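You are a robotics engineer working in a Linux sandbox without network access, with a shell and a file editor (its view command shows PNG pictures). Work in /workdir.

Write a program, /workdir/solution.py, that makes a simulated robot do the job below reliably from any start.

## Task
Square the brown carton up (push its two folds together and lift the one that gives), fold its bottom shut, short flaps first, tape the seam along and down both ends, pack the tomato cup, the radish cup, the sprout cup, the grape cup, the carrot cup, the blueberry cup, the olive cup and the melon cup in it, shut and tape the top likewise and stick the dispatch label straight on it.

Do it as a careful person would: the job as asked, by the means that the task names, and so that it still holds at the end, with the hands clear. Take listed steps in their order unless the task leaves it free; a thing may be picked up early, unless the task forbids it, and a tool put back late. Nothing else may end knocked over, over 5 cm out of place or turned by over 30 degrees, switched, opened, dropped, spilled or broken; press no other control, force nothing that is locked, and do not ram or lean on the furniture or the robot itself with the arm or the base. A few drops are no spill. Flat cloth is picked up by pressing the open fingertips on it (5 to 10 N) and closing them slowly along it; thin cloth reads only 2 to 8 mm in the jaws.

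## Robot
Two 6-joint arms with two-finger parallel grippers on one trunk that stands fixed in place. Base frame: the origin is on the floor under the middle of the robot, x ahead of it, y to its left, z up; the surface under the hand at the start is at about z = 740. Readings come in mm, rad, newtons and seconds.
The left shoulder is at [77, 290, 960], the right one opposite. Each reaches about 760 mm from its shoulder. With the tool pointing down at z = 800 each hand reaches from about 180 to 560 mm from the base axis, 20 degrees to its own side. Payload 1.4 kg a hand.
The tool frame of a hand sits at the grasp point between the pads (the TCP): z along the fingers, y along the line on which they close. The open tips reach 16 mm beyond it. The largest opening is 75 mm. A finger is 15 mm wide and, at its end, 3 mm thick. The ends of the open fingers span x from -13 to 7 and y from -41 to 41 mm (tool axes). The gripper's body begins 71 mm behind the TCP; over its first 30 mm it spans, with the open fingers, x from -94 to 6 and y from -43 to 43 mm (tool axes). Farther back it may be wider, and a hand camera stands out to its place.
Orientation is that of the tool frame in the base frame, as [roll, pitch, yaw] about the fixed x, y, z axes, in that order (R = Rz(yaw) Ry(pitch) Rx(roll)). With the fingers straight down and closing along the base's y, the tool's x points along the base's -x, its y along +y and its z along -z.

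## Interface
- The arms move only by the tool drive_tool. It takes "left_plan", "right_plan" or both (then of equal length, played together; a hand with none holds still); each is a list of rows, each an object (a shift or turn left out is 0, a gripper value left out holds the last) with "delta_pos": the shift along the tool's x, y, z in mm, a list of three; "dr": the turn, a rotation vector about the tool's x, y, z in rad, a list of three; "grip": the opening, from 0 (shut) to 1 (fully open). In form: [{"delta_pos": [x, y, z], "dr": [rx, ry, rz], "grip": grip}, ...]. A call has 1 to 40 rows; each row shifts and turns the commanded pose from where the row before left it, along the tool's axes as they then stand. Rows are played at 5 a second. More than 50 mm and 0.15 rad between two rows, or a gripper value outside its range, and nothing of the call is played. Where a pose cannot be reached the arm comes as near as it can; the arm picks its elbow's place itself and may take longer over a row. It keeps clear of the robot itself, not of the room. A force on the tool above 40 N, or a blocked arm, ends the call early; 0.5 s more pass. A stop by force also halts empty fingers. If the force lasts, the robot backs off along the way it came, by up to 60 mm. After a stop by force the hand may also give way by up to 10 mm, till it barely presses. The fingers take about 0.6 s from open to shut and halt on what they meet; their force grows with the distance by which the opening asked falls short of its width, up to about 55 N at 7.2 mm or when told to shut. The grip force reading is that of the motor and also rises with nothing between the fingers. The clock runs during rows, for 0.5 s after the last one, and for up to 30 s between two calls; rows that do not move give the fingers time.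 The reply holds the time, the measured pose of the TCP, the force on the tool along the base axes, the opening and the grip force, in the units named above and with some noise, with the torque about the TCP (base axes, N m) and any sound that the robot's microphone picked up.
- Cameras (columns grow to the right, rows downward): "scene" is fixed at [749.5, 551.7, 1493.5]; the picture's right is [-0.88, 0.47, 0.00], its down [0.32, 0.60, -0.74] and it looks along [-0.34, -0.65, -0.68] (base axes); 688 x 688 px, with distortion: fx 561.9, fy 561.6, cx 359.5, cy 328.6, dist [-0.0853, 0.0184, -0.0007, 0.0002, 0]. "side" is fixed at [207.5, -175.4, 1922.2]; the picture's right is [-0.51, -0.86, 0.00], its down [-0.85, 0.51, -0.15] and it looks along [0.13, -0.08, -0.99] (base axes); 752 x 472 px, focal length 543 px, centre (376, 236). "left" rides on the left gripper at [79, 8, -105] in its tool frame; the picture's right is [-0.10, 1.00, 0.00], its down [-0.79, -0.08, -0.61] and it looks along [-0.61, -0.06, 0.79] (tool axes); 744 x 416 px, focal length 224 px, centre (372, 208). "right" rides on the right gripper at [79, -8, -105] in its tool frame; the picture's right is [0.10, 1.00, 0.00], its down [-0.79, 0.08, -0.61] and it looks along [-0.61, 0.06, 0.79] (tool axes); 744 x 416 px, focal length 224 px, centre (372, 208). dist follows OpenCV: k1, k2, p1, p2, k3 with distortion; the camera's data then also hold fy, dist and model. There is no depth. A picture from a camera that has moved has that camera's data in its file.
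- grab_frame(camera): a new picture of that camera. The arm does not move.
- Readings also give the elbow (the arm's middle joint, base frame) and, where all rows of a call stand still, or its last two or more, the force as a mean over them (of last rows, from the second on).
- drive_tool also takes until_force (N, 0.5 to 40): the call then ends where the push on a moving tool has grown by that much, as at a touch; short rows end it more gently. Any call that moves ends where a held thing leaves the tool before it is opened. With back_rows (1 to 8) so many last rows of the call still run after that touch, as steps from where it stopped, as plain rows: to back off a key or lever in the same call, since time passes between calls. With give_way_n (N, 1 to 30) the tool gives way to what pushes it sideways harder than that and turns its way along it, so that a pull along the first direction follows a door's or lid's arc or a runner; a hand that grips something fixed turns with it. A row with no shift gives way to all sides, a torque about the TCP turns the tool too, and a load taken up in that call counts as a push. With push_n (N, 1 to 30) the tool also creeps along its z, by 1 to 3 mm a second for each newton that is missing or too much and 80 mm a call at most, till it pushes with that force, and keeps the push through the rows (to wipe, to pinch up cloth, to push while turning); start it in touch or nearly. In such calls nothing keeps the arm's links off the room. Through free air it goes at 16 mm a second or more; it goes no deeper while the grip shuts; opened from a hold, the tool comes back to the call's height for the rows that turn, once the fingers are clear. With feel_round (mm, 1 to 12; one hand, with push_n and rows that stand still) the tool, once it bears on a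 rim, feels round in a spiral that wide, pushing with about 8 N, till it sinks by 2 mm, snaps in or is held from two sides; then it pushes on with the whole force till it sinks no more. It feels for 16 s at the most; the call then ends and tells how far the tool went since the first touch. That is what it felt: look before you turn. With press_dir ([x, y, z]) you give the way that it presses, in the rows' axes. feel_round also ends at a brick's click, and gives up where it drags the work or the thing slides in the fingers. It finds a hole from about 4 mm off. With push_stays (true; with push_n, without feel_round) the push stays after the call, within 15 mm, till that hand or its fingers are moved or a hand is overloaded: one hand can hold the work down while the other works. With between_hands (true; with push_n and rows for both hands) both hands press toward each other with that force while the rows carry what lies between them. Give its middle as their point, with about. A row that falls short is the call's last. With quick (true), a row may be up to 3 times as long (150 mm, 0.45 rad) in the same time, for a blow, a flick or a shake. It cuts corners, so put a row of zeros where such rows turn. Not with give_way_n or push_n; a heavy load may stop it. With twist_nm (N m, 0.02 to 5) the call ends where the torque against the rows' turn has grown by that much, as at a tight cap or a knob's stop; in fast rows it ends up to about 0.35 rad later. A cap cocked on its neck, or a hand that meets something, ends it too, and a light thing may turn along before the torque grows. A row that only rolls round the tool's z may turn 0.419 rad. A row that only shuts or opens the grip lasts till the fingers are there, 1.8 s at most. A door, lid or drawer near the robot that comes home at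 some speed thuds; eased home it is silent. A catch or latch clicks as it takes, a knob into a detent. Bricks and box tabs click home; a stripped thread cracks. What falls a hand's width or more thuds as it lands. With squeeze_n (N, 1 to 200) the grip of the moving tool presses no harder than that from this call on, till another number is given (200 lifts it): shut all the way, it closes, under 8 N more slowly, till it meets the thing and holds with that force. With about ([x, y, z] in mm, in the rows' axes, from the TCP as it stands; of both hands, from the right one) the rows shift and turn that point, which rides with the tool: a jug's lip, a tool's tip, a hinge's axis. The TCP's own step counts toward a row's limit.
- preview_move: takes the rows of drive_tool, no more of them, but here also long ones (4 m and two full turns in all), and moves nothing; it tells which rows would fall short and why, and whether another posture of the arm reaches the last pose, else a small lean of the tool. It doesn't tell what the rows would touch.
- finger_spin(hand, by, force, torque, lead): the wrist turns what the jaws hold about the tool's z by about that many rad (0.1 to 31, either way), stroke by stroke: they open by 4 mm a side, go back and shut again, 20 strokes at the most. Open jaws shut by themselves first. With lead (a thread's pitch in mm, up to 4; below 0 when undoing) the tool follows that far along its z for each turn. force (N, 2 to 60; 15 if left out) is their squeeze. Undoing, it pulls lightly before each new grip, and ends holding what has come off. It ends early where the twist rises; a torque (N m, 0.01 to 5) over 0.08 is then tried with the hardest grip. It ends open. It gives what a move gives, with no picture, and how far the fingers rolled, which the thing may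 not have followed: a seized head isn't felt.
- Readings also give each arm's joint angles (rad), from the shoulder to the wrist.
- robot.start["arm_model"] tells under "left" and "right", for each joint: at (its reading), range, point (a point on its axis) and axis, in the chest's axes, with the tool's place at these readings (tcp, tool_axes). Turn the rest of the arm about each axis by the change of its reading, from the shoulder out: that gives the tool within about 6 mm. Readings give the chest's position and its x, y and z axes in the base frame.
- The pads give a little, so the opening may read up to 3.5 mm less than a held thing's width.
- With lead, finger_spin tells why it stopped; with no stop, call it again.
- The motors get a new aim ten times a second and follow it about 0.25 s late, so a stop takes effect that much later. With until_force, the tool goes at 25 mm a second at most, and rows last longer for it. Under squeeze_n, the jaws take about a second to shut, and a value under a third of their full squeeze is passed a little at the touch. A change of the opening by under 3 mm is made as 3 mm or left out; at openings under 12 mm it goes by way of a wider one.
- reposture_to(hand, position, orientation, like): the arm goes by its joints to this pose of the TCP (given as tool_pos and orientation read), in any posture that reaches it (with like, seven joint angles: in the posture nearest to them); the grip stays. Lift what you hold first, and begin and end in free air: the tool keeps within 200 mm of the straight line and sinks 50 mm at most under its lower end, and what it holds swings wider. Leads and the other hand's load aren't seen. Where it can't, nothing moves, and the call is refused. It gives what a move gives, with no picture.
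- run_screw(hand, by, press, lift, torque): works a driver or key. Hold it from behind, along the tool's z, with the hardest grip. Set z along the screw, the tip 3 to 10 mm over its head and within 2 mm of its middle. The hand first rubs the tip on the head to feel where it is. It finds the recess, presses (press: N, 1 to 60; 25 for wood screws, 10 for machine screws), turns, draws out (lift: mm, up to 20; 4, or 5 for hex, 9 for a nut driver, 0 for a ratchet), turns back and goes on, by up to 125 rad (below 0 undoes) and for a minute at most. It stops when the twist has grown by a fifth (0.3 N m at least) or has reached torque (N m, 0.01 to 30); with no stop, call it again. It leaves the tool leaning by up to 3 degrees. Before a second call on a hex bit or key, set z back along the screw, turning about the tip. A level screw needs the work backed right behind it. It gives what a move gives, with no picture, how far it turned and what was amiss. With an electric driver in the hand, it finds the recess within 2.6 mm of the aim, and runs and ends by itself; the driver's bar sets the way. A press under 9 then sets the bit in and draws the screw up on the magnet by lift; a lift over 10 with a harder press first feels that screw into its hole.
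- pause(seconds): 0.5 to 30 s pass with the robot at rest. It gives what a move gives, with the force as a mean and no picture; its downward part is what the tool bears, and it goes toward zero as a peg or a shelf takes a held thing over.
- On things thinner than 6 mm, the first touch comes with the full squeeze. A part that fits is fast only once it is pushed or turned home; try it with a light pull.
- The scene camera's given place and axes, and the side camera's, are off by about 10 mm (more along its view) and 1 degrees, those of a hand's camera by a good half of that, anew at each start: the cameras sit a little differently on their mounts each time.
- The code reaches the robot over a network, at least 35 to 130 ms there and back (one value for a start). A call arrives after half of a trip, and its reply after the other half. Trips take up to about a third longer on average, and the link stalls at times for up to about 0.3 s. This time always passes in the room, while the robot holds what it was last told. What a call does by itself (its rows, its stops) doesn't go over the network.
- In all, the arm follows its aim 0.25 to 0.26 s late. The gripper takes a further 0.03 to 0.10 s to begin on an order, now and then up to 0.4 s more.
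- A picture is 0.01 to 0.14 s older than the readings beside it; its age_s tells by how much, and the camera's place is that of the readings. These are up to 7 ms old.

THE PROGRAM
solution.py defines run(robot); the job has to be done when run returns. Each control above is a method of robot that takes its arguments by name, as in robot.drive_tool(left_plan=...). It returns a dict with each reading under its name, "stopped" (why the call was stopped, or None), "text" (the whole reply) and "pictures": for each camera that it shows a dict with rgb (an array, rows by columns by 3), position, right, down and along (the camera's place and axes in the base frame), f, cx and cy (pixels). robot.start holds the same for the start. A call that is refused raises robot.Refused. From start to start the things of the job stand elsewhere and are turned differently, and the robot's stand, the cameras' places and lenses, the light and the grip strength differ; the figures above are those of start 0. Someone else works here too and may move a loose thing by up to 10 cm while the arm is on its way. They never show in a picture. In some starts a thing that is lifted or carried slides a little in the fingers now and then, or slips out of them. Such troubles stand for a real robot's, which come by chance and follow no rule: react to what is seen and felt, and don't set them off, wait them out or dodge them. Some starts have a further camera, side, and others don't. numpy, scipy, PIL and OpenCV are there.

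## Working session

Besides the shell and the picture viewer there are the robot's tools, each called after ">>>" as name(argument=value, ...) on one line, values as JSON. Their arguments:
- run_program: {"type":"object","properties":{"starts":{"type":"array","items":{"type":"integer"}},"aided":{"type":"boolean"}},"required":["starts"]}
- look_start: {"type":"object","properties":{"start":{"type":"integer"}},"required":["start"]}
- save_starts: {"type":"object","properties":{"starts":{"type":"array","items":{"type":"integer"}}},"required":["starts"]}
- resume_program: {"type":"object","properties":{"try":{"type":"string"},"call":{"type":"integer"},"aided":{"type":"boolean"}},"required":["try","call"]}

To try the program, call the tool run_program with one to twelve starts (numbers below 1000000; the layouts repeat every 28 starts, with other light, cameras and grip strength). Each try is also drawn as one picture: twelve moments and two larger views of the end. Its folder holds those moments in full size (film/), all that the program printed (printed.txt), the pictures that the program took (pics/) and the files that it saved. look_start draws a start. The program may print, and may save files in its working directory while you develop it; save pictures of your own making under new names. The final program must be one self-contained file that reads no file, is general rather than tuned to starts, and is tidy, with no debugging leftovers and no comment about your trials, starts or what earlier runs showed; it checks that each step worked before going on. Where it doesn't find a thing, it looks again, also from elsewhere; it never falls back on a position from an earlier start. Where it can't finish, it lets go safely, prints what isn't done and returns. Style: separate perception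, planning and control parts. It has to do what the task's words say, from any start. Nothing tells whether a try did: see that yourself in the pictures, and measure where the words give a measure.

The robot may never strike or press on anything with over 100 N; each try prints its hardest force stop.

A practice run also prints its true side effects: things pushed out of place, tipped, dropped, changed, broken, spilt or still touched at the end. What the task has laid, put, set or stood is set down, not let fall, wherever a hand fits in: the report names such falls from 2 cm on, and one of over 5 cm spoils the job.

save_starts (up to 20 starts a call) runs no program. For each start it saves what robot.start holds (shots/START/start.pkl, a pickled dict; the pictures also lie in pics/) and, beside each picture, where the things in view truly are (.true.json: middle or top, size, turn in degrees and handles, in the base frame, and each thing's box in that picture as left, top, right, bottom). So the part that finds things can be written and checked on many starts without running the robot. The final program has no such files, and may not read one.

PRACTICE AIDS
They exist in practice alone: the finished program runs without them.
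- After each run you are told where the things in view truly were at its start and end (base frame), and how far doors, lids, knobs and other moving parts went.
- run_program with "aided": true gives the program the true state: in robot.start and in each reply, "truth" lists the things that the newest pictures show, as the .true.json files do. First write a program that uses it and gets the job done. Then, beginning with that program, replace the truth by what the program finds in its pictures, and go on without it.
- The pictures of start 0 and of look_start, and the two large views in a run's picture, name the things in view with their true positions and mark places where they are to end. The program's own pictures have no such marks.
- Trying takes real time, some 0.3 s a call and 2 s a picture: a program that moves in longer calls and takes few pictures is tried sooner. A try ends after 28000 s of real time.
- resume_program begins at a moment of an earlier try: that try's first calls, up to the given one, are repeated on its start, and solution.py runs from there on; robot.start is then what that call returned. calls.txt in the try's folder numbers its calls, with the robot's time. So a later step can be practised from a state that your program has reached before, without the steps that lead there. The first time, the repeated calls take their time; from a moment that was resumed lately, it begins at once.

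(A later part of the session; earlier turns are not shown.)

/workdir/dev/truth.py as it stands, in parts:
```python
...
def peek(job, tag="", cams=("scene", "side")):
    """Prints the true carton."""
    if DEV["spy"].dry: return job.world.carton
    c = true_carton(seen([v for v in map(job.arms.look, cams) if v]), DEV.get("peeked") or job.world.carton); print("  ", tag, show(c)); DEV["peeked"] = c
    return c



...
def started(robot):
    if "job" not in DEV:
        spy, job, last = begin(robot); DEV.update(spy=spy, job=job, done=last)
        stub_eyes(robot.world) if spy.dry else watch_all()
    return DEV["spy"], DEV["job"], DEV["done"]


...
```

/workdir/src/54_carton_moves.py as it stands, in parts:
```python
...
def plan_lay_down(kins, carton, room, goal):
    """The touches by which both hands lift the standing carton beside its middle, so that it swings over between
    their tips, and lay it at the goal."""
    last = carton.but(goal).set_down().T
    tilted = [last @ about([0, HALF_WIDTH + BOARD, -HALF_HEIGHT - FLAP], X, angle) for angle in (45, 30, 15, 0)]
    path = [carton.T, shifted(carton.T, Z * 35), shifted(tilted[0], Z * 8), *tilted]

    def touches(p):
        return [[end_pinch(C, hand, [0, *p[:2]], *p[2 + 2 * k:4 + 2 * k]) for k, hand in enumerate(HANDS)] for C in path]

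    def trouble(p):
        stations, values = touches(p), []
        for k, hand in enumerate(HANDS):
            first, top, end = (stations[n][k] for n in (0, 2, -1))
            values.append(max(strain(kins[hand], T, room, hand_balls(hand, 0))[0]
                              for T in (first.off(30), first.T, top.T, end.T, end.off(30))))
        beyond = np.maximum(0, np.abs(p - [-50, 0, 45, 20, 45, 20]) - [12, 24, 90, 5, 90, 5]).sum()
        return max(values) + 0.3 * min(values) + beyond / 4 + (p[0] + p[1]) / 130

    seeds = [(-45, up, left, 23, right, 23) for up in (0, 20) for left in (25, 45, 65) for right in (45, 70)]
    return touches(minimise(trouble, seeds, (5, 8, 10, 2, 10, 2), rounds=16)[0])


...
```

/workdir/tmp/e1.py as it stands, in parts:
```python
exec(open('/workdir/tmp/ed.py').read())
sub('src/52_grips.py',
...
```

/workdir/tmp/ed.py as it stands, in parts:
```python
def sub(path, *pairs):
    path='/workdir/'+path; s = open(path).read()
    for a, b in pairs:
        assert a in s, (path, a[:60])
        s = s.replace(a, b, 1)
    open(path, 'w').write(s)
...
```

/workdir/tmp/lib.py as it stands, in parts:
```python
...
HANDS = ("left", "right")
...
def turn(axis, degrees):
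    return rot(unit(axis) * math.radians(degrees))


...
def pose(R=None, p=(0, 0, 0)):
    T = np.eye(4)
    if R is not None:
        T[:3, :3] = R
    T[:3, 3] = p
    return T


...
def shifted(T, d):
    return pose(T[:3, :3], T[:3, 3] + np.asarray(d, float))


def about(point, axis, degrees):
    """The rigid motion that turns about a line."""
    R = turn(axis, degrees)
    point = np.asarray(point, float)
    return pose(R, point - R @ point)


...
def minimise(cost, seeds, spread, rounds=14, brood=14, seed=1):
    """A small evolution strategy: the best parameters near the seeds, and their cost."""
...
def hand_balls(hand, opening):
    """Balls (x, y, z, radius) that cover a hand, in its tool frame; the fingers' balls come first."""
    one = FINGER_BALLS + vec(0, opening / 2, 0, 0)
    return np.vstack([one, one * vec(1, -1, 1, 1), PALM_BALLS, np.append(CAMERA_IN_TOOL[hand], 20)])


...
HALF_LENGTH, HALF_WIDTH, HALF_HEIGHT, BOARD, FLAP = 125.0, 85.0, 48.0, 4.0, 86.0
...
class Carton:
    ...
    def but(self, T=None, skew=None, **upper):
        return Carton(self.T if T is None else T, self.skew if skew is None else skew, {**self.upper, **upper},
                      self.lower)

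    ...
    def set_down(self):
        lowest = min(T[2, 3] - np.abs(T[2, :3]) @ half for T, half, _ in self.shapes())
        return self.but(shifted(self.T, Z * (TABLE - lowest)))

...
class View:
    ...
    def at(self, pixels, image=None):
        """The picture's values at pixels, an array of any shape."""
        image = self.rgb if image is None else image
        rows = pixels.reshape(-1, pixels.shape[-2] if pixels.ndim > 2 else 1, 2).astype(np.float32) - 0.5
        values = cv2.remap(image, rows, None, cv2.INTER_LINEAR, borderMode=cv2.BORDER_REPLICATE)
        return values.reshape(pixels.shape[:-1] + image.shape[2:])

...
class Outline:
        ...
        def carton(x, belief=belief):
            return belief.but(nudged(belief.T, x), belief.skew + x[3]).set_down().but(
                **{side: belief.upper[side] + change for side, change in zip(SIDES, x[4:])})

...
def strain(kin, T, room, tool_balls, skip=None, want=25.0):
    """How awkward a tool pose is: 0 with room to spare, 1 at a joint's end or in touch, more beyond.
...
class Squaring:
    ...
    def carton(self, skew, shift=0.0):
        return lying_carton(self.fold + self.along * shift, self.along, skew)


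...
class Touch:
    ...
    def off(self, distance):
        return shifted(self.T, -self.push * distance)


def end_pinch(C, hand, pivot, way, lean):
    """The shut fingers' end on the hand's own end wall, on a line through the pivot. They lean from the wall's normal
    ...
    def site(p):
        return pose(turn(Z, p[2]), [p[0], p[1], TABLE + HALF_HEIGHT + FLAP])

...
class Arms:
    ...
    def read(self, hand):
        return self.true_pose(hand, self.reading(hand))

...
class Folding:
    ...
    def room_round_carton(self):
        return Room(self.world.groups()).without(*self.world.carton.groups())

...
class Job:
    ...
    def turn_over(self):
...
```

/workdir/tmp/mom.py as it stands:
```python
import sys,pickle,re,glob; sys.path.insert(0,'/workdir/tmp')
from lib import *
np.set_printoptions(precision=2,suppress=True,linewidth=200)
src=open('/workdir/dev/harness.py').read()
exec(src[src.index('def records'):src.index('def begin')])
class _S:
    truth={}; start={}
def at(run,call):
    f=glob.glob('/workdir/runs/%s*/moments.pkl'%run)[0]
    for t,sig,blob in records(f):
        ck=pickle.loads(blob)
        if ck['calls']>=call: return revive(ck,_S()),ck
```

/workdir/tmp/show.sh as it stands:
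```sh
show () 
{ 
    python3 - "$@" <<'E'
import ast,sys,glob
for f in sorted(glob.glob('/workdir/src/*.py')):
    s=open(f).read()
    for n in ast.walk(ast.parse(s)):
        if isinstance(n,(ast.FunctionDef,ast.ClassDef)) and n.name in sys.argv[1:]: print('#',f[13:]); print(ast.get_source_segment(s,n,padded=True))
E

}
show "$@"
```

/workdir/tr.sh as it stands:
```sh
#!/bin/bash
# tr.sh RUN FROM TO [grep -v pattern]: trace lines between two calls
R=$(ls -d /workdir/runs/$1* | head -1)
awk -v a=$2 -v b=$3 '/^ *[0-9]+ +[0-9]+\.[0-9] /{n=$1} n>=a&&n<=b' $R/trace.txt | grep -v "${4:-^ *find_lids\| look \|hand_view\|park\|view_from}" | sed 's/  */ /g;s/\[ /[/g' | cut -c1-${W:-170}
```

```bash
cd /workdir && grep -n "def \|^class " src/74_carton_work.py src/80_job.py src/54_carton_moves.py
```

```text
src/74_carton_work.py:5:class Folding:
src/74_carton_work.py:8:    def __init__(self, arms, eyes):
src/74_carton_work.py:11:    def squeeze(self, plan, stations, step):
src/74_carton_work.py:18:    def come_beside_folds(self, plan):
src/74_carton_work.py:29:    def fetch(self, stages):
src/74_carton_work.py:36:    def pop(self, plan):
src/74_carton_work.py:39:        def span():
src/74_carton_work.py:59:    def bend_past_square(self, plan):
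src/74_carton_work.py:64:        def lean_on(touch, ahead, downward):
src/74_carton_work.py:86:    def stand_up(self, goal):
src/74_carton_work.py:104:    def room_round_carton(self):
src/74_carton_work.py:107:    def come_to(self, touches):
src/74_carton_work.py:112:    def come_off(self, touches):
src/74_carton_work.py:115:    def carry(self, stations, force):
src/74_carton_work.py:124:    def lay_down(self, goal, force):
src/74_carton_work.py:130:    def steer(self, goal):
src/74_carton_work.py:145:    def slide(self, goal):
src/74_carton_work.py:161:    def press_through(self, stations, force, within, jammed=24):
src/74_carton_work.py:182:    def hook_short_flaps(self, last):
src/74_carton_work.py:188:    def spread_long_flaps(self):
src/74_carton_work.py:199:    def crease_short_flaps(self, angle):
src/74_carton_work.py:209:    def lock_short_flaps(self):
src/74_carton_work.py:214:        def lean_on(short, far, downward, inward, slack=0.0):
src/74_carton_work.py:231:    def crease_far_flap(self):
src/74_carton_work.py:235:        def leave(hand, far):
src/74_carton_work.py:255:    def hold_long_flaps(self):
src/74_carton_work.py:262:    def hold_again(self):
src/74_carton_work.py:267:    def press_long_flap(self, side):
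src/74_carton_work.py:274:    def shut_long_flaps(self):
src/80_job.py:5:class Job:
src/80_job.py:8:    def __init__(self, robot):
src/80_job.py:16:    def steps(self):
src/80_job.py:23:    def free_hands(self):
src/80_job.py:36:    def insist(self, action, done, failure, tries=3.0):
src/80_job.py:50:    def survey(self):
src/80_job.py:56:    def make_room(self):
src/80_job.py:63:    def gun_lies_at(self, G):
src/80_job.py:67:    def move_gun(self, G):
src/80_job.py:68:        def there():
src/80_job.py:72:        def move():
src/80_job.py:77:    def ready_gun(self):
src/80_job.py:84:    def square_up(self):
src/80_job.py:87:        def skew():
src/80_job.py:91:        def handy():
src/80_job.py:95:        def pop():
src/80_job.py:106:    def tip_carton(self, action, after):
src/80_job.py:108:        def tipped():
src/80_job.py:117:    def stand_carton(self, goal):
src/80_job.py:121:    def stand_up(self):
src/80_job.py:124:    def turn_over(self):
src/80_job.py:125:        def lay_down():
src/80_job.py:133:    def bent(self, hands, least, **failed):
src/80_job.py:138:    def tape(self, site, whole):
src/80_job.py:139:        def lay():
src/80_job.py:157:    def shove(self, move, goal, far, angle):
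src/80_job.py:159:        def there():
src/80_job.py:167:    def seal(self, site):
src/80_job.py:176:    def crease_short_flaps(self, angle, least):
src/80_job.py:177:        def crease():
src/80_job.py:186:    def seal_bottom(self):
src/80_job.py:190:    def pack(self):
src/80_job.py:193:        def in_place(name, spot):
src/80_job.py:207:    def seal_top(self):
src/80_job.py:210:        def lock():
src/80_job.py:223:    def label(self):
src/80_job.py:226:        def stick():
src/80_job.py:235:        def straight():
src/80_job.py:243:    def gun_back(self):
src/54_carton_moves.py:5:class Squaring:
src/54_carton_moves.py:8:    def __init__(self, carton, site, lean=0.0):
src/54_carton_moves.py:14:    def tip(self, distance, height, tilt):
src/54_carton_moves.py:20:    def beside_folds(self, height):
src/54_carton_moves.py:23:    def pinch(self):
src/54_carton_moves.py:27:    def pop(self, force):
src/54_carton_moves.py:31:    def rise(self, skew, force):
src/54_carton_moves.py:40:    def finger_on_wall(self, skew, radius, tilt):
src/54_carton_moves.py:46:    def cradle(self, skew):
src/54_carton_moves.py:51:    def carton(self, skew, shift=0.0):
src/54_carton_moves.py:55:def handy_place(carton, site):
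src/54_carton_moves.py:63:def plan_fetch(kins, carton, site):
src/54_carton_moves.py:74:def carry_path(carton, goal, count):
src/54_carton_moves.py:87:def flap_grip(carton, along, slant, bend, flip, depth=26.0):
src/54_carton_moves.py:93:def plan_stand_up(kin, hand, carton, room, goal):
src/54_carton_moves.py:98:    def grips(p, flip, path):
src/54_carton_moves.py:102:    def trouble(p, flip, path=carry_path(carton, goal, 4)):
src/54_carton_moves.py:119:class Touch:
src/54_carton_moves.py:122:    def __init__(self, T, place, push, opening):
src/54_carton_moves.py:125:    def pressing(self, kin, force):
src/54_carton_moves.py:128:    def off(self, distance):
src/54_carton_moves.py:132:def end_pinch(C, hand, pivot, way, lean):
src/54_carton_moves.py:142:def plan_lay_down(kins, carton, room, goal):
src/54_carton_moves.py:149:    def touches(p):
src/54_carton_moves.py:152:    def trouble(p):
src/54_carton_moves.py:165:def wall_push(carton, side, end, head, lean, roll):
src/54_carton_moves.py:177:def wall_toward(carton, hand):
src/54_carton_moves.py:181:def next_shove(carton, goal):
src/54_carton_moves.py:194:def next_haul(carton, goal):
src/54_carton_moves.py:200:def within_reach(kins, room, touches):
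src/54_carton_moves.py:204:def plan_steering(kins, carton, room, goal, spots):
src/54_carton_moves.py:211:    def pushes(hand, p, stages):
src/54_carton_moves.py:214:    def trouble(hand, p):
src/54_carton_moves.py:223:    def best(hand):
src/54_carton_moves.py:234:def inner_push(carton, side, angle, head, lean, roll):
src/54_carton_moves.py:244:def plan_spreading(kins, carton, room):
src/54_carton_moves.py:248:    def touches(sides, p, angle):
src/54_carton_moves.py:251:    def trouble(sides, p):
src/54_carton_moves.py:273:def hook(carton, hand, angle, off=0.0, radius=63.0):
src/54_carton_moves.py:288:def flat_press(carton, side, angle, slope, up=0.0, along=-65.0, opening=34.0):
src/54_carton_moves.py:297:def straddle(carton, hand, short, far, slack=0.0):
src/54_carton_moves.py:310:def far_hook(carton, angle, off=0.0, opening=44.0):
src/54_carton_moves.py:319:def short_flap_grip(carton, hand):
src/54_carton_moves.py:326:def plan_site(world):
src/54_carton_moves.py:328:    def site(p):
src/54_carton_moves.py:331:    def cost(p):
src/54_carton_moves.py:340:def packing_site(site):
src/54_carton_moves.py:345:def work_space(kins, carton, site):
```

```bash
cd /workdir && sed -n 1,160p src/80_job.py; sed -n 104,160p src/74_carton_work.py; sed -n 119,141p src/54_carton_moves.py
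```

```text
# ================================================================= the job

class Job:
    """The steps, each with its check."""

    def __init__(self, robot):
        self.world = World()
        self.arms = Arms(robot, self.world)
        self.eyes = Eyes(self.arms)
        self.handling, self.folding = Handling(self.arms, self.eyes), Folding(self.arms, self.eyes)
        self.taping, self.labelling = Taping(self.arms, self.eyes), Labelling(self.arms, self.eyes)
        self.site = self.gun_home = self.gun_rest = None

    def steps(self):
        return [("find the things", self.survey), ("lay the tape gun ready", self.ready_gun),
                ("square the carton up", self.square_up), ("stand it up", self.stand_up),
                ("shut and tape its bottom", self.seal_bottom), ("turn it over", self.turn_over),
                ("pack the cups", self.pack), ("shut and tape its top", self.seal_top),
                ("put the tape gun back", self.gun_back), ("stick the label on", self.label)]

    def free_hands(self):
        """Sets down what the hands hold, and takes them off the work."""
        arms = self.arms
        for hand in 2 * HANDS:
            if arms.load[hand].name in (None, "carton", "label"):
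                with contextlib.suppress(Trouble):
                    arms.withdraw(hand)
        for hand in 3 * HANDS:
            with contextlib.suppress(Trouble):
                self.handling.put_aside(hand, self.gun_rest)
        if any(load.name for load in arms.load.values()):
            raise Trouble("there is no place to set down what the hands hold")

    def insist(self, action, done, failure, tries=3.0):
        """Does an action till a check finds it done. A slip counts as less than a failed try."""
        while tries > 0:
            tries -= 1
            try:
                action()
            except Trouble as trouble:
                print("Trouble:", trouble)
                tries += 0.7 * isinstance(trouble, Slip)
                self.free_hands()
            if done():
                return
        raise Trouble(failure)

    def survey(self):
        self.eyes.survey()
        self.site = plan_site(self.world)
        if max(norm(flat(self.site[:3, 3] - self.arms.kin[hand].base)) for hand in HANDS) > 580:
            raise Trouble("no part of the table is in reach of both hands")

    def make_room(self):
        world = self.world
        shapes, hands = work_space(self.arms.kin, world.carton, self.site)
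        balls = np.vstack([hands, filling(shapes), gun_space(self.gun_rest)])
        self.insist(lambda: self.handling.clear(balls), lambda: not world.fallen and not cups_among(world, balls),
                    "the cups cannot be moved out of the way")

    def gun_lies_at(self, G):
        far, angle = gap(self.world.gun, G)
        return far < 15 and angle < 0.14

    def move_gun(self, G):
        def there():
            self.eyes.gun()
            return self.gun_lies_at(G)

        def move():
            self.handling.leave_gun(G, self.handling.take_gun(CARRY_GRIP, TAPING_GRIP, *SLANTED_GRIPS, goal=G))

        self.insist(move, there, "the tape gun does not get to its place")

    def ready_gun(self):
        self.gun_home = self.eyes.gun()
        self.gun_rest = plan_gun_rest(self.arms.kin["right"], self.world,
                                      work_space(self.arms.kin, self.world.carton, self.site)[0])
        self.make_room()
        self.move_gun(self.gun_rest)

    def square_up(self):
        eyes, world = self.eyes, self.world

        def skew():
            plan = Squaring(world.carton, self.site)
            return eyes.carton(*HANDS, or_else=[plan.carton(other) for other in (2, 45, 88)]).skew

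        def handy():
            far, angle = gap(eyes.carton(*HANDS).T, handy_place(world.carton, self.site).T)
            return far < 18 and angle < 0.08

        def pop():
            self.make_room()
            if not handy():
                self.insist(lambda: self.folding.fetch(plan_fetch(self.arms.kin, world.carton, self.site)), handy,
                            "the flat carton does not slide")
            self.folding.pop(Squaring(world.carton, self.site))

        self.insist(pop, lambda: skew() > 20, "the carton does not open")
        self.insist(lambda: self.folding.bend_past_square(Squaring(world.carton, self.site)), lambda: skew() > 78,
                    "the carton does not stay square")

    def tip_carton(self, action, after):
        """Has an action turn the carton onto another of its sides."""
        def tipped():
            self.eyes.carton(*HANDS, or_else=[before, after])
            if max(after.lower.values()) > 80:
                self.eyes.side_by_tape(before, after)
            return self.world.carton.T[:3, 2] @ after.T[:3, 2] > 0.9

        before = self.world.carton
        self.insist(action, tipped, "the carton does not turn as it should", tries=4)

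    def stand_carton(self, goal):
        self.tip_carton(lambda: self.folding.stand_up(goal), self.world.carton.but(goal).set_down())
        self.shove(self.folding.slide, goal, 40, 12)

    def stand_up(self):
        self.stand_carton(shifted(self.site, -X * 10) @ pose(turn(Z, -5)))

    def turn_over(self):
        def lay_down():
            self.shove(self.folding.steer, self.site, 25, 8)
            self.folding.lay_down(goal, next(forces))

        goal, forces = self.site @ pose(turn(X, -90), Y * 40), itertools.chain((6, 8), itertools.repeat(10))
        self.tip_carton(lay_down, self.world.carton.but(goal).set_down().turned_over())
        self.stand_carton(packing_site(self.site))

    def bent(self, hands, least, **failed):
        """Whether the upper flaps are bent by the least angles asked. They are as believed, or else near `failed`."""
        flaps = self.eyes.carton(*hands, or_else=[self.world.carton.but(**failed)]).upper
        return all(flaps[side] > angle for side, angle in least.items())

    def tape(self, site, whole):
        def lay():
            self.shove(self.folding.steer, site, 22, 7)
            if not self.gun_lies_at(self.gun_rest):
                self.move_gun(self.gun_rest)
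            self.arms.park("right")
            if min(self.world.carton.upper.values()) > 80:
                self.folding.hold_again()
            else:
                self.folding.shut_long_flaps()
            if not self.bent(["right"], dict(near=80, far=80), far=55):
                raise Trouble("the long flaps are not shut")
            self.handling.take_gun(TAPING_GRIP)
            self.taping.lay_strip(whole)
            self.handling.leave_gun(self.gun_rest, TAPING_GRIP)

        self.insist(lay, lambda: self.bent(HANDS, dict(near=80, far=80), near=55, far=55) and self.eyes.taped(),
                    "the tape is not along the seam and down the end")

    def shove(self, move, goal, far, angle):
        """Has the standing carton moved over the table, unless it is near enough to the goal."""
        def there():
            on_the_way = [before.but(blend(before.T, goal, s)).set_down() for s in (0, 0.25, 0.5, 0.75)]
    def room_round_carton(self):
        return Room(self.world.groups()).without(*self.world.carton.groups())

    def come_to(self, touches):
        for hand, touch in zip(HANDS, touches):
            self.arms.travel(hand, touch.off(25), grip=0)
        self.arms.both([[touch.off(8) for touch in touches]], step=12)

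    def come_off(self, touches):
        self.arms.both([[touch.off(distance) for touch in touches] for distance in (3, 25)], step=10)

    def carry(self, stations, force):
        """Takes the carton between both hands' shut tips, and leads it through the stations."""
        arms = self.arms
        pressed = [[touch.pressing(arms.kin[hand], force) for hand, touch in zip(HANDS, touches)] for touches in stations]
        self.come_to(stations[0])
        arms.both(pressed[:1], step=4)
        arms.both(pressed[1:], step=6)
        self.come_off(stations[-1])

    def lay_down(self, goal, force):
        """Lays the standing carton on its far wall."""
        carton = self.world.carton
        self.carry(plan_lay_down(self.arms.kin, carton, self.room_round_carton(), goal), force)
        self.world.carton = carton.but(goal).set_down().turned_over()

    def steer(self, goal):
        """Pushes the standing carton over the table, toward the goal. Where the hands cannot get behind it, they
        haul it by its sides."""
        kins, carton = self.arms.kin, self.world.carton
        stage, spots = next_shove(carton, goal)
        stations = plan_steering(kins, carton, self.room_round_carton(), stage, spots)
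        if within_reach(kins, Room(self.world.groups()), stations[0]):
            self.come_to(stations[0])
            self.press_through(stations, 1.2, 3)
            self.come_off(stations[-1])
        else:
            stage, spots = next_haul(carton, goal)
            self.carry(plan_steering(kins, carton, self.room_round_carton(), stage, spots), 9)
        self.world.carton = carton.but(stage).set_down()

    def slide(self, goal):
        """Draws the open carton over the table by its short flaps."""
        arms, carton = self.arms, self.world.carton
        moved = carton.but(goal).set_down()
        first, last = ([short_flap_grip(c, hand) for hand in HANDS] for c in (carton, moved))
        for hand, T in zip(HANDS, first):
            arms.travel(hand, shifted(T, Z * 65), grip=45)
        arms.both([first], step=15)
        arms.both([first] * 2, grips=dict.fromkeys(HANDS, 0), squeeze_n=200)
        if not all(1.2 < arms.opening(hand) < 6 for hand in HANDS):
            raise Trouble("the carton's flaps are not in the fingers")
        arms.both([last], step=10)
        arms.both([last] * 2, grips=dict.fromkeys(HANDS, 40))
        self.world.carton = moved
        arms.both([[shifted(T, Z * 65) for T in last]])

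class Touch:
    """A hand's pose on the work: the place where it touches, the way in which it pushes, and its opening."""

    def __init__(self, T, place, push, opening):
        self.T, self.place, self.push, self.opening = T, place, push, opening

    def pressing(self, kin, force):
        return kin.loaded(self.T, self.push * force, self.place)

    def off(self, distance):
        return shifted(self.T, -self.push * distance)


def end_pinch(C, hand, pivot, way, lean):
    """The shut fingers' end on the hand's own end wall, on a line through the pivot. They lean from the wall's normal
    toward the far side, or by `way` degrees below it."""
    inward = unit(flat(C[:3, 0])) * SIDE[hand]
    aside = cross(Z, inward) * SIDE[hand] * cosd(way) - Z * sind(way)
    place = apply(C, pivot) - inward * (HALF_LENGTH + BOARD)
    R = axes_zx(inward * cosd(lean) + aside * sind(lean), -aside)
    return Touch(tool_at(place, R, TIP), place, inward, 0.0)
```

```bash
cd /workdir && bash tmp/show.sh side_by_tape; cat tmp/ld.py; cat dev/x8.py; grep -n "def find_carton\|def carton\|def seek" src/*.py
```

```text
# 70_eyes.py
    def side_by_tape(self, *cartons):
        """Shut at one opening, the carton has the same outline on any side. So its tape tells which of the given
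        ways the carton, just seen, is turned."""
        seen = self.world.carton
        others = [fit_carton(self.views, carton.in_place_of(seen))[0]
                  for carton in cartons if carton.T[:3, 2] @ seen.T[:3, 2] < 0.5]
        self.world.carton = max([seen, *others], key=lambda carton: tape_fit(self.views, carton) + 0.2 * (carton is seen))
exec(open('tmp/mom.py').read())
import lib
for run in sys.argv[1:]:
    f=glob.glob(f'runs/{run}*/trace.txt')[0]; L=[l for l in open(f) if re.search(' (lay_down|carry):',l)]
    for k in range(0,min(len(L),6),3):
        call=int(L[k].split()[0]); F=[[float(x) for x in m.split()] for m in re.findall(r'F\[([^\]]*)\]',L[k+1])]
        job,ck=at(run,call); arms=job.arms; c=job.world.carton; s=''
        for h in HANDS:
            T=arms.read(h); loc=inv(c.T)@T; z=loc[:3,2]; tip=apply(loc,TIP)
            s+=' | %s tip %s lean %.0f way %.0f'%(h[0],tip.round(),np.degrees(np.arccos(abs(z[0]))),np.degrees(np.arctan2(-z[2],z[1])))
        print(run,'ok  ' if F[0][1]-F[1][1]>9 else 'LOST',ck['calls']-call,s)


def run(robot):
    steps(robot)
src/44_outlines.py:136:        def carton(x, belief=belief):
src/54_carton_moves.py:51:    def carton(self, skew, shift=0.0):
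src/70_eyes.py:122:    def carton(self, *hands, or_else=()):
```

```bash
cd /workdir && sed -n 160,262p src/80_job.py; sed -n 100,175p src/70_eyes.py; bash tmp/show.sh tape_fit; grep -n "def turned_over" -A12 src/35_things.py; grep -n "def in_place_of" -A10 src/35_things.py; grep -n "def set_down" -A10 src/35_things.py
```

```text
            on_the_way = [before.but(blend(before.T, goal, s)).set_down() for s in (0, 0.25, 0.5, 0.75)]
            return lies_near(self.eyes.carton(*HANDS, or_else=on_the_way).T, goal, far, angle)

        before = self.world.carton
        if not lies_near(before.T, goal, far, angle):
            self.insist(lambda: move(goal), there, "the carton does not move over the table", tries=4)

    def seal(self, site):
        """Folds the long flaps over the short ones, and tapes the seam from both ends: only the right end can be
        taped with the carton held, so the carton is turned round in between."""
        self.tape(site, True)
        self.world.carton = self.world.carton.turned_round()
        self.shove(self.folding.steer, site @ pose(turn(Z, 64)), 30, 15)
        self.shove(self.folding.steer, site, 18, 5)
        self.tape(site, False)

    def crease_short_flaps(self, angle, least):
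        def crease():
            if next(tries) and min(self.world.carton.upper[side] for side in HANDS) < 15:
                self.folding.spread_long_flaps()
                self.eyes.carton(*HANDS)
            self.folding.crease_short_flaps(angle)

        tries, half = itertools.count(), dict.fromkeys(HANDS, least / 2)
        self.insist(crease, lambda: self.bent(HANDS, dict.fromkeys(HANDS, least), **half), "the short flaps do not stay bent")

    def seal_bottom(self):
        self.crease_short_flaps(148, 82)
        self.seal(self.site)

    def pack(self):
        world = self.world

        def in_place(name, spot):
            self.arms.park("right")
            return norm(flat(self.eyes.packed_cup(name) - on_floor(world.carton, spot))) < 18

        for hand in HANDS:
            self.arms.park(hand)
        self.eyes.inside(0)
        for name, slot in zip(LID_COLOURS, SLOTS):
            self.insist(lambda: self.handling.pack(name, slot), lambda: name in world.packed, "the %s cup is not packed" % name)
            if not in_place(name, slot[-1]):
                mend = self.handling.nudge if len(slot) > 1 else self.handling.reseat
                self.insist(lambda: mend(name, slot[-1]), lambda: in_place(name, slot[-1]),
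                            "the %s cup is not at its spot" % name)

    def seal_top(self):
        goal = shifted(self.site, X * 20) @ pose(turn(Z, 2))

        def lock():
            self.shove(self.folding.steer, goal, 25, 8)
            self.folding.lock_short_flaps()
            self.folding.crease_far_flap()

        for name in self.world.packed:
            self.world.taken(name)
        self.shove(self.folding.slide, goal, 20, 6)
        self.crease_short_flaps(100, 50)
        self.insist(lock, lambda: self.bent(HANDS, dict(left=78, right=78, far=35), left=65, right=65, far=15),
                    "the short flaps do not stay under the far one")
        self.seal(goal)

    def label(self):
        arms, world = self.arms, self.world

        def stick():
            spot = label_spot(world.carton)
            arms.park("left")
            L = self.eyes.label()
            slant, first, last = plan_label(arms.kin["right"], arms.room("right"), L, spot)
            self.labelling.take(L, slant, first)
            self.labelling.lay(spot, slant, last)
            self.labelling.rub_down()

        def straight():
            self.eyes.carton("left")
            L = self.eyes.stuck_label()
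            return L is not None and gap(L, label_spot(world.carton))[1] < math.radians(8)

        self.insist(stick, straight, "the label is not straight on the carton")
        arms.park("left")

    def gun_back(self):
        self.move_gun(self.gun_home)
        unseen = [foot for name, foot in world.cups.items() if name not in found and name not in world.fallen]
        found = {name: lid for name, lid in found.items() if all(norm(flat(lid - foot)) > 20 for foot in unseen)}
        for name, lid in found.items():
            standing = name in world.cups and name not in world.packed and name not in world.fallen
            if name in names or (standing and norm(flat(lid - world.cups[name])) > 4 * view.doubt):
                world.cups[name] = lid - Z * CUP_HEIGHT
        return found

    def fit(self, views, or_else=()):
        """Takes the carton from pictures; it may be as believed, or as one of the others. False if it is neither."""
        beliefs = [self.world.carton, *or_else]
        carton, share = fit_carton(views, *beliefs)
        for far, count, swings, least in ((60, 6, (0,), 0.75), (90, 4, (-35, 35), 0.6),
                                          (130, 10, (0,), 0.6), (210, 14, (0,), 0.6)):
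            if share < least:
                aside = [belief.but(nudged(belief.T, [*heading(way)[:2] * far, swing]))
                         for belief in beliefs for way in np.arange(count) * 360 / count for swing in swings]
                carton, share = fit_carton(views, carton, *aside)
        if share > 0.6:
            self.world.carton = carton
        return share > 0.6

    def carton(self, *hands, or_else=()):
        """Looks at the carton with the fixed cameras and those of the named hands, if need be from a second place."""
        points = corners(self.world.carton.shapes())[::5]
        for way in ((-0.3, 0.55, 0.78), (-0.45, 0.3, 0.85)):
            self.views = [self.view_from(hand, points, way, 400) for hand in hands] + self.fixed_views()
            for view in self.views:
                self.note_cups(view)
            if self.fit(self.views, or_else):
                return self.world.carton
        raise Trouble("the carton is not as it should be")

    def side_by_tape(self, *cartons):
        """Shut at one opening, the carton has the same outline on any side. So its tape tells which of the given
        ways the carton, just seen, is turned."""
        seen = self.world.carton
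        others = [fit_carton(self.views, carton.in_place_of(seen))[0]
                  for carton in cartons if carton.T[:3, 2] @ seen.T[:3, 2] < 0.5]
        self.world.carton = max([seen, *others], key=lambda carton: tape_fit(self.views, carton) + 0.2 * (carton is seen))

    def taped(self):
        """Whether the carton, just seen, has tape along its seam and down its right wall."""
        carton = self.world.carton
        wall = self.view_from("right", apply(carton.T, [[HALF_LENGTH, 0, 0], [HALF_LENGTH, 0, HALF_HEIGHT]]),
                              (-0.3, 0.8, 0.5), 230)
        return not (tape_cover([*self.views, wall], carton) < [0.85, 0.6]).any()

    def gun(self):
        """The gun as seen from close by. If it is not near its last place, it is looked for from farther off."""
        looks, misses = (((-0.25, 0, 1), 290), ((-0.3, 0.4, 0.85), 380), ((-0.1, -0.2, 1), 450)), 0
        for _ in range(6):
            G = self.world.gun
            view = self.view_from("right", apply(G, [[-60, 0, 0], [130, 65, 20], [165, 0, 20]]), *looks[min(misses, 2)])
            found = find_gun([view] + (self.fixed_views() if misses else []), G if misses < 2 else None)
            if found is not None:
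                self.world.gun = found
                if gap(found, G)[0] < (15 if misses else 120):
                    return found
            misses = misses + 1 if found is None else 0
            if misses > 2:
                break
        raise Trouble("the tape gun is not to be seen")

    def gun_has_slid(self):
        """Whether the gun sits otherwise in the fingers than when they took it."""
        hub = hub_mask(self.arms.look("right"))
        return (hub & self.hub).sum() < 0.6 * (hub | self.hub).sum()

    def label(self):
        L = self.world.label
        for back, up in ((70, 200), (40, 300)):
            view = self.hand_view("right", corners(feeder_shapes(L)), L[:3, 3] - L[:3, 1] * back + Z * up)
            found = find_label([view], self.world.table, L)
            if found is not None:
                self.world.label = found
# 46_finding.py
def tape_fit(views, carton):
    """How well the tape is seen where it should be on a carton that is taped at one of its openings."""
    carton = carton if carton.upper["near"] > 80 else carton.turned_over()
    covers = np.append(tape_cover(views, carton), tape_cover(views, carton.turned_round()))
    return np.nansum(covers) / max(1, np.isfinite(covers).sum())
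93:    def turned_over(self):
94-        """The same carton in a frame whose z goes through the other opening."""
95-        return self.reframed(X, 180 - self.skew, {"near": "far", "far": "near"}, self.lower, self.upper)
96-
97-    def turned_round(self):
98-        """The same carton in a frame whose x goes toward the other end."""
99-        return self.reframed(Z, self.skew, {"near": "far", "far": "near", **OTHER}, self.upper, self.lower)
100-
101-
102-def lying_carton(corner, along, skew):
103-    """The carton on its long wall, given the left end of that wall on the table and the way along it."""
104-    middle = corner + along * (HALF_LENGTH + HALF_WIDTH * cosd(skew)) + Z * (BOARD + HALF_WIDTH * sind(skew))
105-    return Carton(pose(axes_zx(cross(along, Z), along), middle), skew)
83:    def in_place_of(self, other):
84-        """Turned and shifted over the table, so that it takes up much the same room as the other."""
85-        turned = self.but(nudged(self.T, [0, 0, yaw_to(self.T, other.T)]))
86-        here, there = ((points.min(0) + points.max(0)) / 2 for points in (corners(turned.shapes()), corners(other.shapes())))
87-        return self.but(shifted(turned.T, flat(there - here)))
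88-
89-    def reframed(self, axis, skew, swap, upper, lower):
90-        return Carton(self.T @ pose(turn(axis, 180)), skew,
91-                      *({s: flaps[swap.get(s, s)] for s in SIDES} for flaps in (upper, lower)))
92-
93-    def turned_over(self):
79:    def set_down(self):
80-        lowest = min(T[2, 3] - np.abs(T[2, :3]) @ half for T, half, _ in self.shapes())
81-        return self.but(shifted(self.T, Z * (TABLE - lowest)))
82-
83-    def in_place_of(self, other):
84-        """Turned and shifted over the table, so that it takes up much the same room as the other."""
85-        turned = self.but(nudged(self.T, [0, 0, yaw_to(self.T, other.T)]))
86-        here, there = ((points.min(0) + points.max(0)) / 2 for points in (corners(turned.shapes()), corners(other.shapes())))
87-        return self.but(shifted(turned.T, flat(there - here)))
88-
89-    def reframed(self, axis, skew, swap, upper, lower):
```

```bash
cd /workdir && python3 tmp/ld.py 138_start354 138_start359 138_start360 138_start364 2>&1 | tail; ls runs | tail -50 | cut -c1-22 | tr '\n' ' '
```

```text
138_start354 LOST 0  | l tip [-129.  -62.  -17.] lean 25 way 44 | r tip [131. -61. -18.] lean 25 way 49
138_start354 LOST 0  | l tip [-129.  -64.  -15.] lean 25 way 42 | r tip [130. -63. -16.] lean 24 way 47
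138_start359 LOST 0  | l tip [-128.  -56.  -12.] lean 25 way 43 | r tip [132. -53. -16.] lean 26 way 47
138_start359 ok   0  | l tip [-128.  -46.    3.] lean 24 way 38 | r tip [131. -43.  -2.] lean 25 way 66
138_start360 ok   0  | l tip [-130.  -58.   24.] lean 22 way 32 | r tip [130. -54.  18.] lean 26 way 64
138_start364 LOST 0  | l tip [-131.  -61.  -18.] lean 24 way 42 | r tip [128. -61. -19.] lean 25 way 65
138_start364 ok   0  | l tip [-129.  -59.  -21.] lean 24 way 41 | r tip [129. -56. -23.] lean 25 way 70
```

```bash
cd /workdir && cat src/*.py > tmp/lib.py && cat > tmp/ld2.py <<'EOF'
exec(open('tmp/mom.py').read())
import lib
def plan(kins, carton, room, goal, mid, half, w):
    last = carton.but(goal).set_down().T
    tilted = [last @ about([0, HALF_WIDTH + BOARD, -HALF_HEIGHT - FLAP], X, angle) for angle in (45, 30, 15, 0)]
    path = [carton.T, shifted(carton.T, Z * 35), shifted(tilted[0], Z * 8), *tilted]
    def touches(p):
        return [[end_pinch(C, hand, [0, *p[:2]], *p[2 + 2 * k:4 + 2 * k]) for k, hand in enumerate(HANDS)] for C in path]
    def vals(p):
        stations, values = touches(p), []
        for k, hand in enumerate(HANDS):
            first, top, end = (stations[n][k] for n in (0, 2, -1))
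            values.append([strain(kins[hand], T, room, hand_balls(hand, 0))[0]
                              for T in (first.off(30), first.T, top.T, end.T, end.off(30))])
        return np.array(values)
    def trouble(p):
        values=vals(p).max(1)
        beyond = np.maximum(0, np.abs(p - mid) - half).sum()
        return max(values) + 0.3 * min(values) + beyond / 4 + w*(p[0] + p[1]) / 130
    seeds = [(-45, up, left, 23, right, 23) for up in (0, 20) for left in (25, 45, 65) for right in (45, 70)]
    p=minimise(trouble, seeds, (5, 8, 10, 2, 10, 2), rounds=16)[0]
    return np.round(p).tolist(), vals(p).round(2).tolist()
for run,call in (('138_start354',382),('138_start364',424),('138_start359',383)):
    job,ck=at(run,call)
    f=job.folding; goal=job.site @ pose(turn(X, -90), Y * 40)
    print(run, job.world.carton.T[:3,3].round(), job.site[:3,3].round())
    for mid,half,w in (([-50,0,45,20,45,20],[12,24,90,5,90,5],1),([-48,14,45,19,45,19],[8,12,90,4,90,4],0.5),([-48,14,45,18,45,18],[8,12,90,3,90,3],0.5)):
        print('  ',*plan(job.arms.kin, job.world.carton, f.room_round_carton(), goal, np.array(mid),np.array(half),w))
EOF
python3 tmp/ld2.py; bash tmp/show.sh strain; W=170 ./tr.sh 138_start354 380 400
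```

```text
138_start354 [399. -82. 874.] [410. -82. 874.]
   [-60.0, -16.0, 44.0, 25.0, 49.0, 25.0] [[0.53, 0.68, 0.68, 0.34, 0.11], [0.02, 0.13, 0.08, 0.18, 0.16]]
   [-50.0, 24.0, 35.0, 23.0, 52.0, 23.0] [[0.3, 0.44, 0.39, 0.16, 0.0], [0.0, 0.12, 0.12, 0.2, 0.21]]
   [-50.0, 22.0, 37.0, 21.0, 59.0, 21.0] [[0.33, 0.49, 0.45, 0.21, 0.02], [0.24, 0.05, 0.11, 0.18, 0.32]]
138_start364 [414. -82. 874.] [410. -82. 874.]
   [-61.0, -18.0, 43.0, 25.0, 65.0, 24.0] [[0.53, 0.65, 0.65, 0.32, 0.09], [0.06, 0.0, 0.0, 0.12, 0.05]]
   [-52.0, 26.0, 34.0, 23.0, 61.0, 23.0] [[0.29, 0.4, 0.36, 0.13, 0.0], [0.2, 0.12, 0.1, 0.26, 0.2]]
   [-47.0, 16.0, 36.0, 21.0, 59.0, 20.0] [[0.34, 0.47, 0.44, 0.21, 0.01], [0.38, 0.22, 0.18, 0.37, 0.29]]
138_start359 [405. -88. 874.] [410. -82. 874.]
   [-58.0, -13.0, 44.0, 25.0, 46.0, 24.0] [[0.64, 0.77, 0.76, 0.43, 0.19], [0.23, 0.19, 0.17, 0.23, 0.22]]
   [-41.0, 10.0, 38.0, 23.0, 54.0, 22.0] [[0.48, 0.6, 0.55, 0.31, 0.32], [0.21, 0.12, 0.13, 0.22, 0.18]]
   [-45.0, 18.0, 37.0, 21.0, 54.0, 21.0] [[0.48, 0.61, 0.55, 0.31, 0.33], [0.4, 0.15, 0.16, 0.26, 0.22]]
# 50_paths.py
def strain(kin, T, room, tool_balls, skip=None, want=25.0):
    """How awkward a tool pose is: 0 with room to spare, 1 at a joint's end or in touch, more beyond.
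    The balls that `skip` picks may touch. Also gives the arm's balls."""
    q = kin.inverse(T)
    if q is None:
        return 6 + norm(T[:3, 3] - kin.base) / 200, None
    balls = arm_balls(kin, q, tool_balls)
    tested = balls if skip is None else np.delete(balls, skip, 0)
    return max(0.0, 1 - kin.margin(q) / 0.35, 1 - room.clearance(tested) / want), balls
 fit_carton 0.96 at [399. -82. 874.] yaw -86 pitch 0 roll 0 skew 92 up [94, 92, 88, 89] low [0, 0, 0, 0]
 true at [400. -83. 874.] yaw -86 pitch -0 roll -0 skew 92 up [94, 93, 90, 89] low [0, 0, 0, 0]
 tape_cover [1.0, 1.0]
 ===== turn_over
383 836.1 come_to:2937 L[328 122 1085] e[-1 1 -2] a1 F[4 0 3] o0.0 
384 839.5 come_to:2937 L[323 78 862] e[1 -2 -2] a1 F[-1 1 -4] o0.0 
385 840.7 come_to:2937 R[360 -266 997] e[-2 -1 1] a0 F[-2 2 -1] o0.0 
386 846.2 come_to:2937 R[342 -254 864] e[-2 -1 0] a1 F[0 2 2] o0.0 
387 847.3 come_to:2938 L[322 62 862] e[-2 -1 -3] a0 F[2 0 0] o0.0 R[340 -237 863] e[-3 0 -2] a0 F[1 -3 -3] o0.0 
388 848.6 carry:2948 L[322 55 863] e[1 2 -4] a1 F[-1 14 -2] o0.0 R[341 -231 863] e[1 -5 -4] a2 F[2 -12 -2] o0.0 
389 857.2 carry:2949 L[383 55 925] e[-2 -1 7] a2 F[-5 3 6] o0.0 R[395 -222 923] e[-3 -1 5] a1 F[-2 0 5] o0.0 
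390 859.3 carry:2949 L[412 55 920] e[-6 -2 22] a6 F[-4 8 12] o0.0 R[428 -223 917] e[-2 -3 19] a5 F[-6 -4 8] o0.0 
391 860.7 come_off:2941 L[420 85 895] e[-1 -1 0] a0 F[4 -1 -4] o0.0 R[432 -250 898] e[-2 -1 2] a1 F[-4 4 2] o0.0 
 fit_carton 0.95 at [462. -80. 829.] yaw -85 pitch 90 roll 0 skew 90 up [2, -3, 4, -2] low [94, 92, 89, 88]
 true at [421. -85. 874.] yaw -85 pitch 180 roll -0 skew 88 up [2, 1, 4, -2] low [94, 93, 90, 90]
 fit_carton 0.97 at [419. -85. 874.] yaw -85 pitch 0 roll 0 skew 92 up [94, 92, 87, 88] low [0, 0, 0, 0]
 true at [421. -85. 874.] yaw -85 pitch -0 roll -0 skew 92 up [94, 93, 90, 90] low [0, 1, 0, 0]
 tape_cover [nan, 0.0]
 tape_cover [nan, 0.0]
 tape_fit 0.00 at [462. -80. 829.] yaw -85 pitch 90 roll 0 skew 90 up [2, -3, 4, -2] low [94, 92, 89, 88]
 tape_cover [1.0, 1.0]
 tape_cover [1.0, 1.0]
 tape_fit 1.00 at [419. -85. 874.] yaw -85 pitch 0 roll 0 skew 92 up [94, 92, 87, 88] low [0, 0, 0, 0]
398 876.9 come_to:2937 L[337 76 863] e[0 0 -1] a1 F[1 0 3] o0.0 
399 883.2 come_to:2937 R[364 -258 864] e[-1 -1 -1] a0 F[0 -2 1] o0.0 
400 884.3 come_to:2938 L[336 59 862] e[-3 -1 -2] a0 F[0 2 2] o0.0 R[361 -241 863] e[-2 -1 -2] a0 F[3 -4 -4] o0.0 
```

```bash
cd /workdir && python3 - <<'EOF'
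exec(open('/workdir/tmp/ed.py').read())
sub('src/54_carton_moves.py',
 ("np.abs(p - [-50, 0, 45, 20, 45, 20]) - [12, 24, 90, 5, 90, 5]).sum()", "np.abs(p - [-48, 15, 45, 19, 45, 19]) - [4, 7, 90, 3, 90, 3]).sum()"),
 ("+ beyond / 4 + (p[0] + p[1]) / 130", "+ beyond / 4"),
 ("seeds = [(-45, up, left, 23, right, 23) for up in (0, 20) for left in (25, 45, 65) for right in (45, 70)]",
  "seeds = [(-48, 15, left, 21, right, 21) for left in (25, 45, 65) for right in (45, 70)]"),
 ("(5, 8, 10, 2, 10, 2), rounds=16)[0])", "(3, 5, 10, 1, 10, 1), rounds=16)[0])"))
EOF
cat > dev/x18.py <<'EOF'


def run(robot):
    spy, job, last = started(robot)
    job.turn_over()
    peek(job)
EOF
./mk.sh dev/x18.py; sed -n 1,200p dev/truth.py | grep -n "def started" -A22; grep -n "class Carton" -A48 src/35_things.py
```

```text
115:def started(robot):
116-    if "job" not in DEV:
117-        spy, job, last = begin(robot); DEV.update(spy=spy, job=job, done=last)
118-        stub_eyes(robot.world) if spy.dry else watch_all()
119-    return DEV["spy"], DEV["job"], DEV["done"]
120-
121-
122-def with_moment(f):
123-    def g(self, *a, **k):
124-        if "job" in DEV: moment(DEV["job"])
125-        return f(self, *a, **k)
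126-    g.__name__ = f.__name__
127-    return g
128-for _n in ("drive", "look", "pause", "anchor"): setattr(Arms, _n, with_moment(getattr(Arms, _n)))
129-
130-
131-def steps(robot, until=None):
132-    spy, job, last = started(robot)
133-    names = [f.__name__ for _, f in job.steps()]
134-    for name in names[names.index(last) + 1 if last in names else 0:]:
135-        log("=====", name)
136-        try: getattr(job, name)()
137-        except Trouble as e: print("FAILED in", name, "call", spy.calls, e); log(traceback.format_exc()); DEV["failed"] = True; break
39:class Carton:
40-    """The carton as a ring of four walls. Its frame has x along the length, toward the robot's right, and z
41-    through the opening that is being worked on. Flap angles run from 0 (straight on) to 90 (shut)."""
42-
43-    def __init__(self, T, skew=90.0, upper=None, lower=None):
44-        self.T, self.skew = T, skew
45-        self.upper = dict(upper or dict.fromkeys(SIDES, 0.0))
46-        self.lower = dict(lower or dict.fromkeys(SIDES, 0.0))
47-
48-    def but(self, T=None, skew=None, **upper):
49-        return Carton(self.T if T is None else T, self.skew if skew is None else skew, {**self.upper, **upper},
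50-                      self.lower)
51-
52-    def wall(self, side):
53-        """A wall's frame (x along it, y outward, z as the carton's) at its middle, and its half length."""
54-        slant = vec(cosd(self.skew), sind(self.skew), 0)
55-        across = vec(slant[1], -slant[0], 0)
56-        out, middle, half = {"left": (-across, -X * HALF_LENGTH, HALF_WIDTH), "right": (across, X * HALF_LENGTH, HALF_WIDTH),
57-                             "near": (-Y, -slant * HALF_WIDTH, HALF_LENGTH), "far": (Y, slant * HALF_WIDTH, HALF_LENGTH)}[side]
58-        return self.T @ pose(axes_zy(Z, out), middle + out * BOARD / 2), half
59-
60-    def flap(self, side, angle=None, upper=True):
61-        """A flap's frame on the middle of its crease: x along the crease, y out of its face, z toward its edge."""
62-        W, half = self.wall(side)
63-        if angle is None:
64-            angle = (self.upper if upper else self.lower)[side]
65-        height = HALF_HEIGHT - (BOARD if half == HALF_WIDTH else 0)
66-        return W @ pose(None if upper else turn(Y, 180)) @ pose(turn(X, angle), Z * height)
67-
68-    def flap_shape(self, side, angle=None, upper=True):
69-        return box(self.flap(side, angle, upper) @ pose(None, Z * FLAP / 2), [self.wall(side)[1] - 2, BOARD / 2, FLAP / 2])
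70-
71-    def groups(self):
72-        walls = [box(W, [half + 2, BOARD / 2, HALF_HEIGHT]) for W, half in map(self.wall, SIDES)]
73-        out = {"carton": walls + [self.flap_shape(side, upper=False) for side in SIDES]}
74-        return {**out, **{side + " flap": [self.flap_shape(side)] for side in SIDES}}
75-
76-    def shapes(self):
77-        return [shape for group in self.groups().values() for shape in group]
78-
79-    def set_down(self):
80-        lowest = min(T[2, 3] - np.abs(T[2, :3]) @ half for T, half, _ in self.shapes())
81-        return self.but(shifted(self.T, Z * (TABLE - lowest)))
82-
83-    def in_place_of(self, other):
84-        """Turned and shifted over the table, so that it takes up much the same room as the other."""
85-        turned = self.but(nudged(self.T, [0, 0, yaw_to(self.T, other.T)]))
86-        here, there = ((points.min(0) + points.max(0)) / 2 for points in (corners(turned.shapes()), corners(other.shapes())))
87-        return self.but(shifted(turned.T, flat(there - here)))
```

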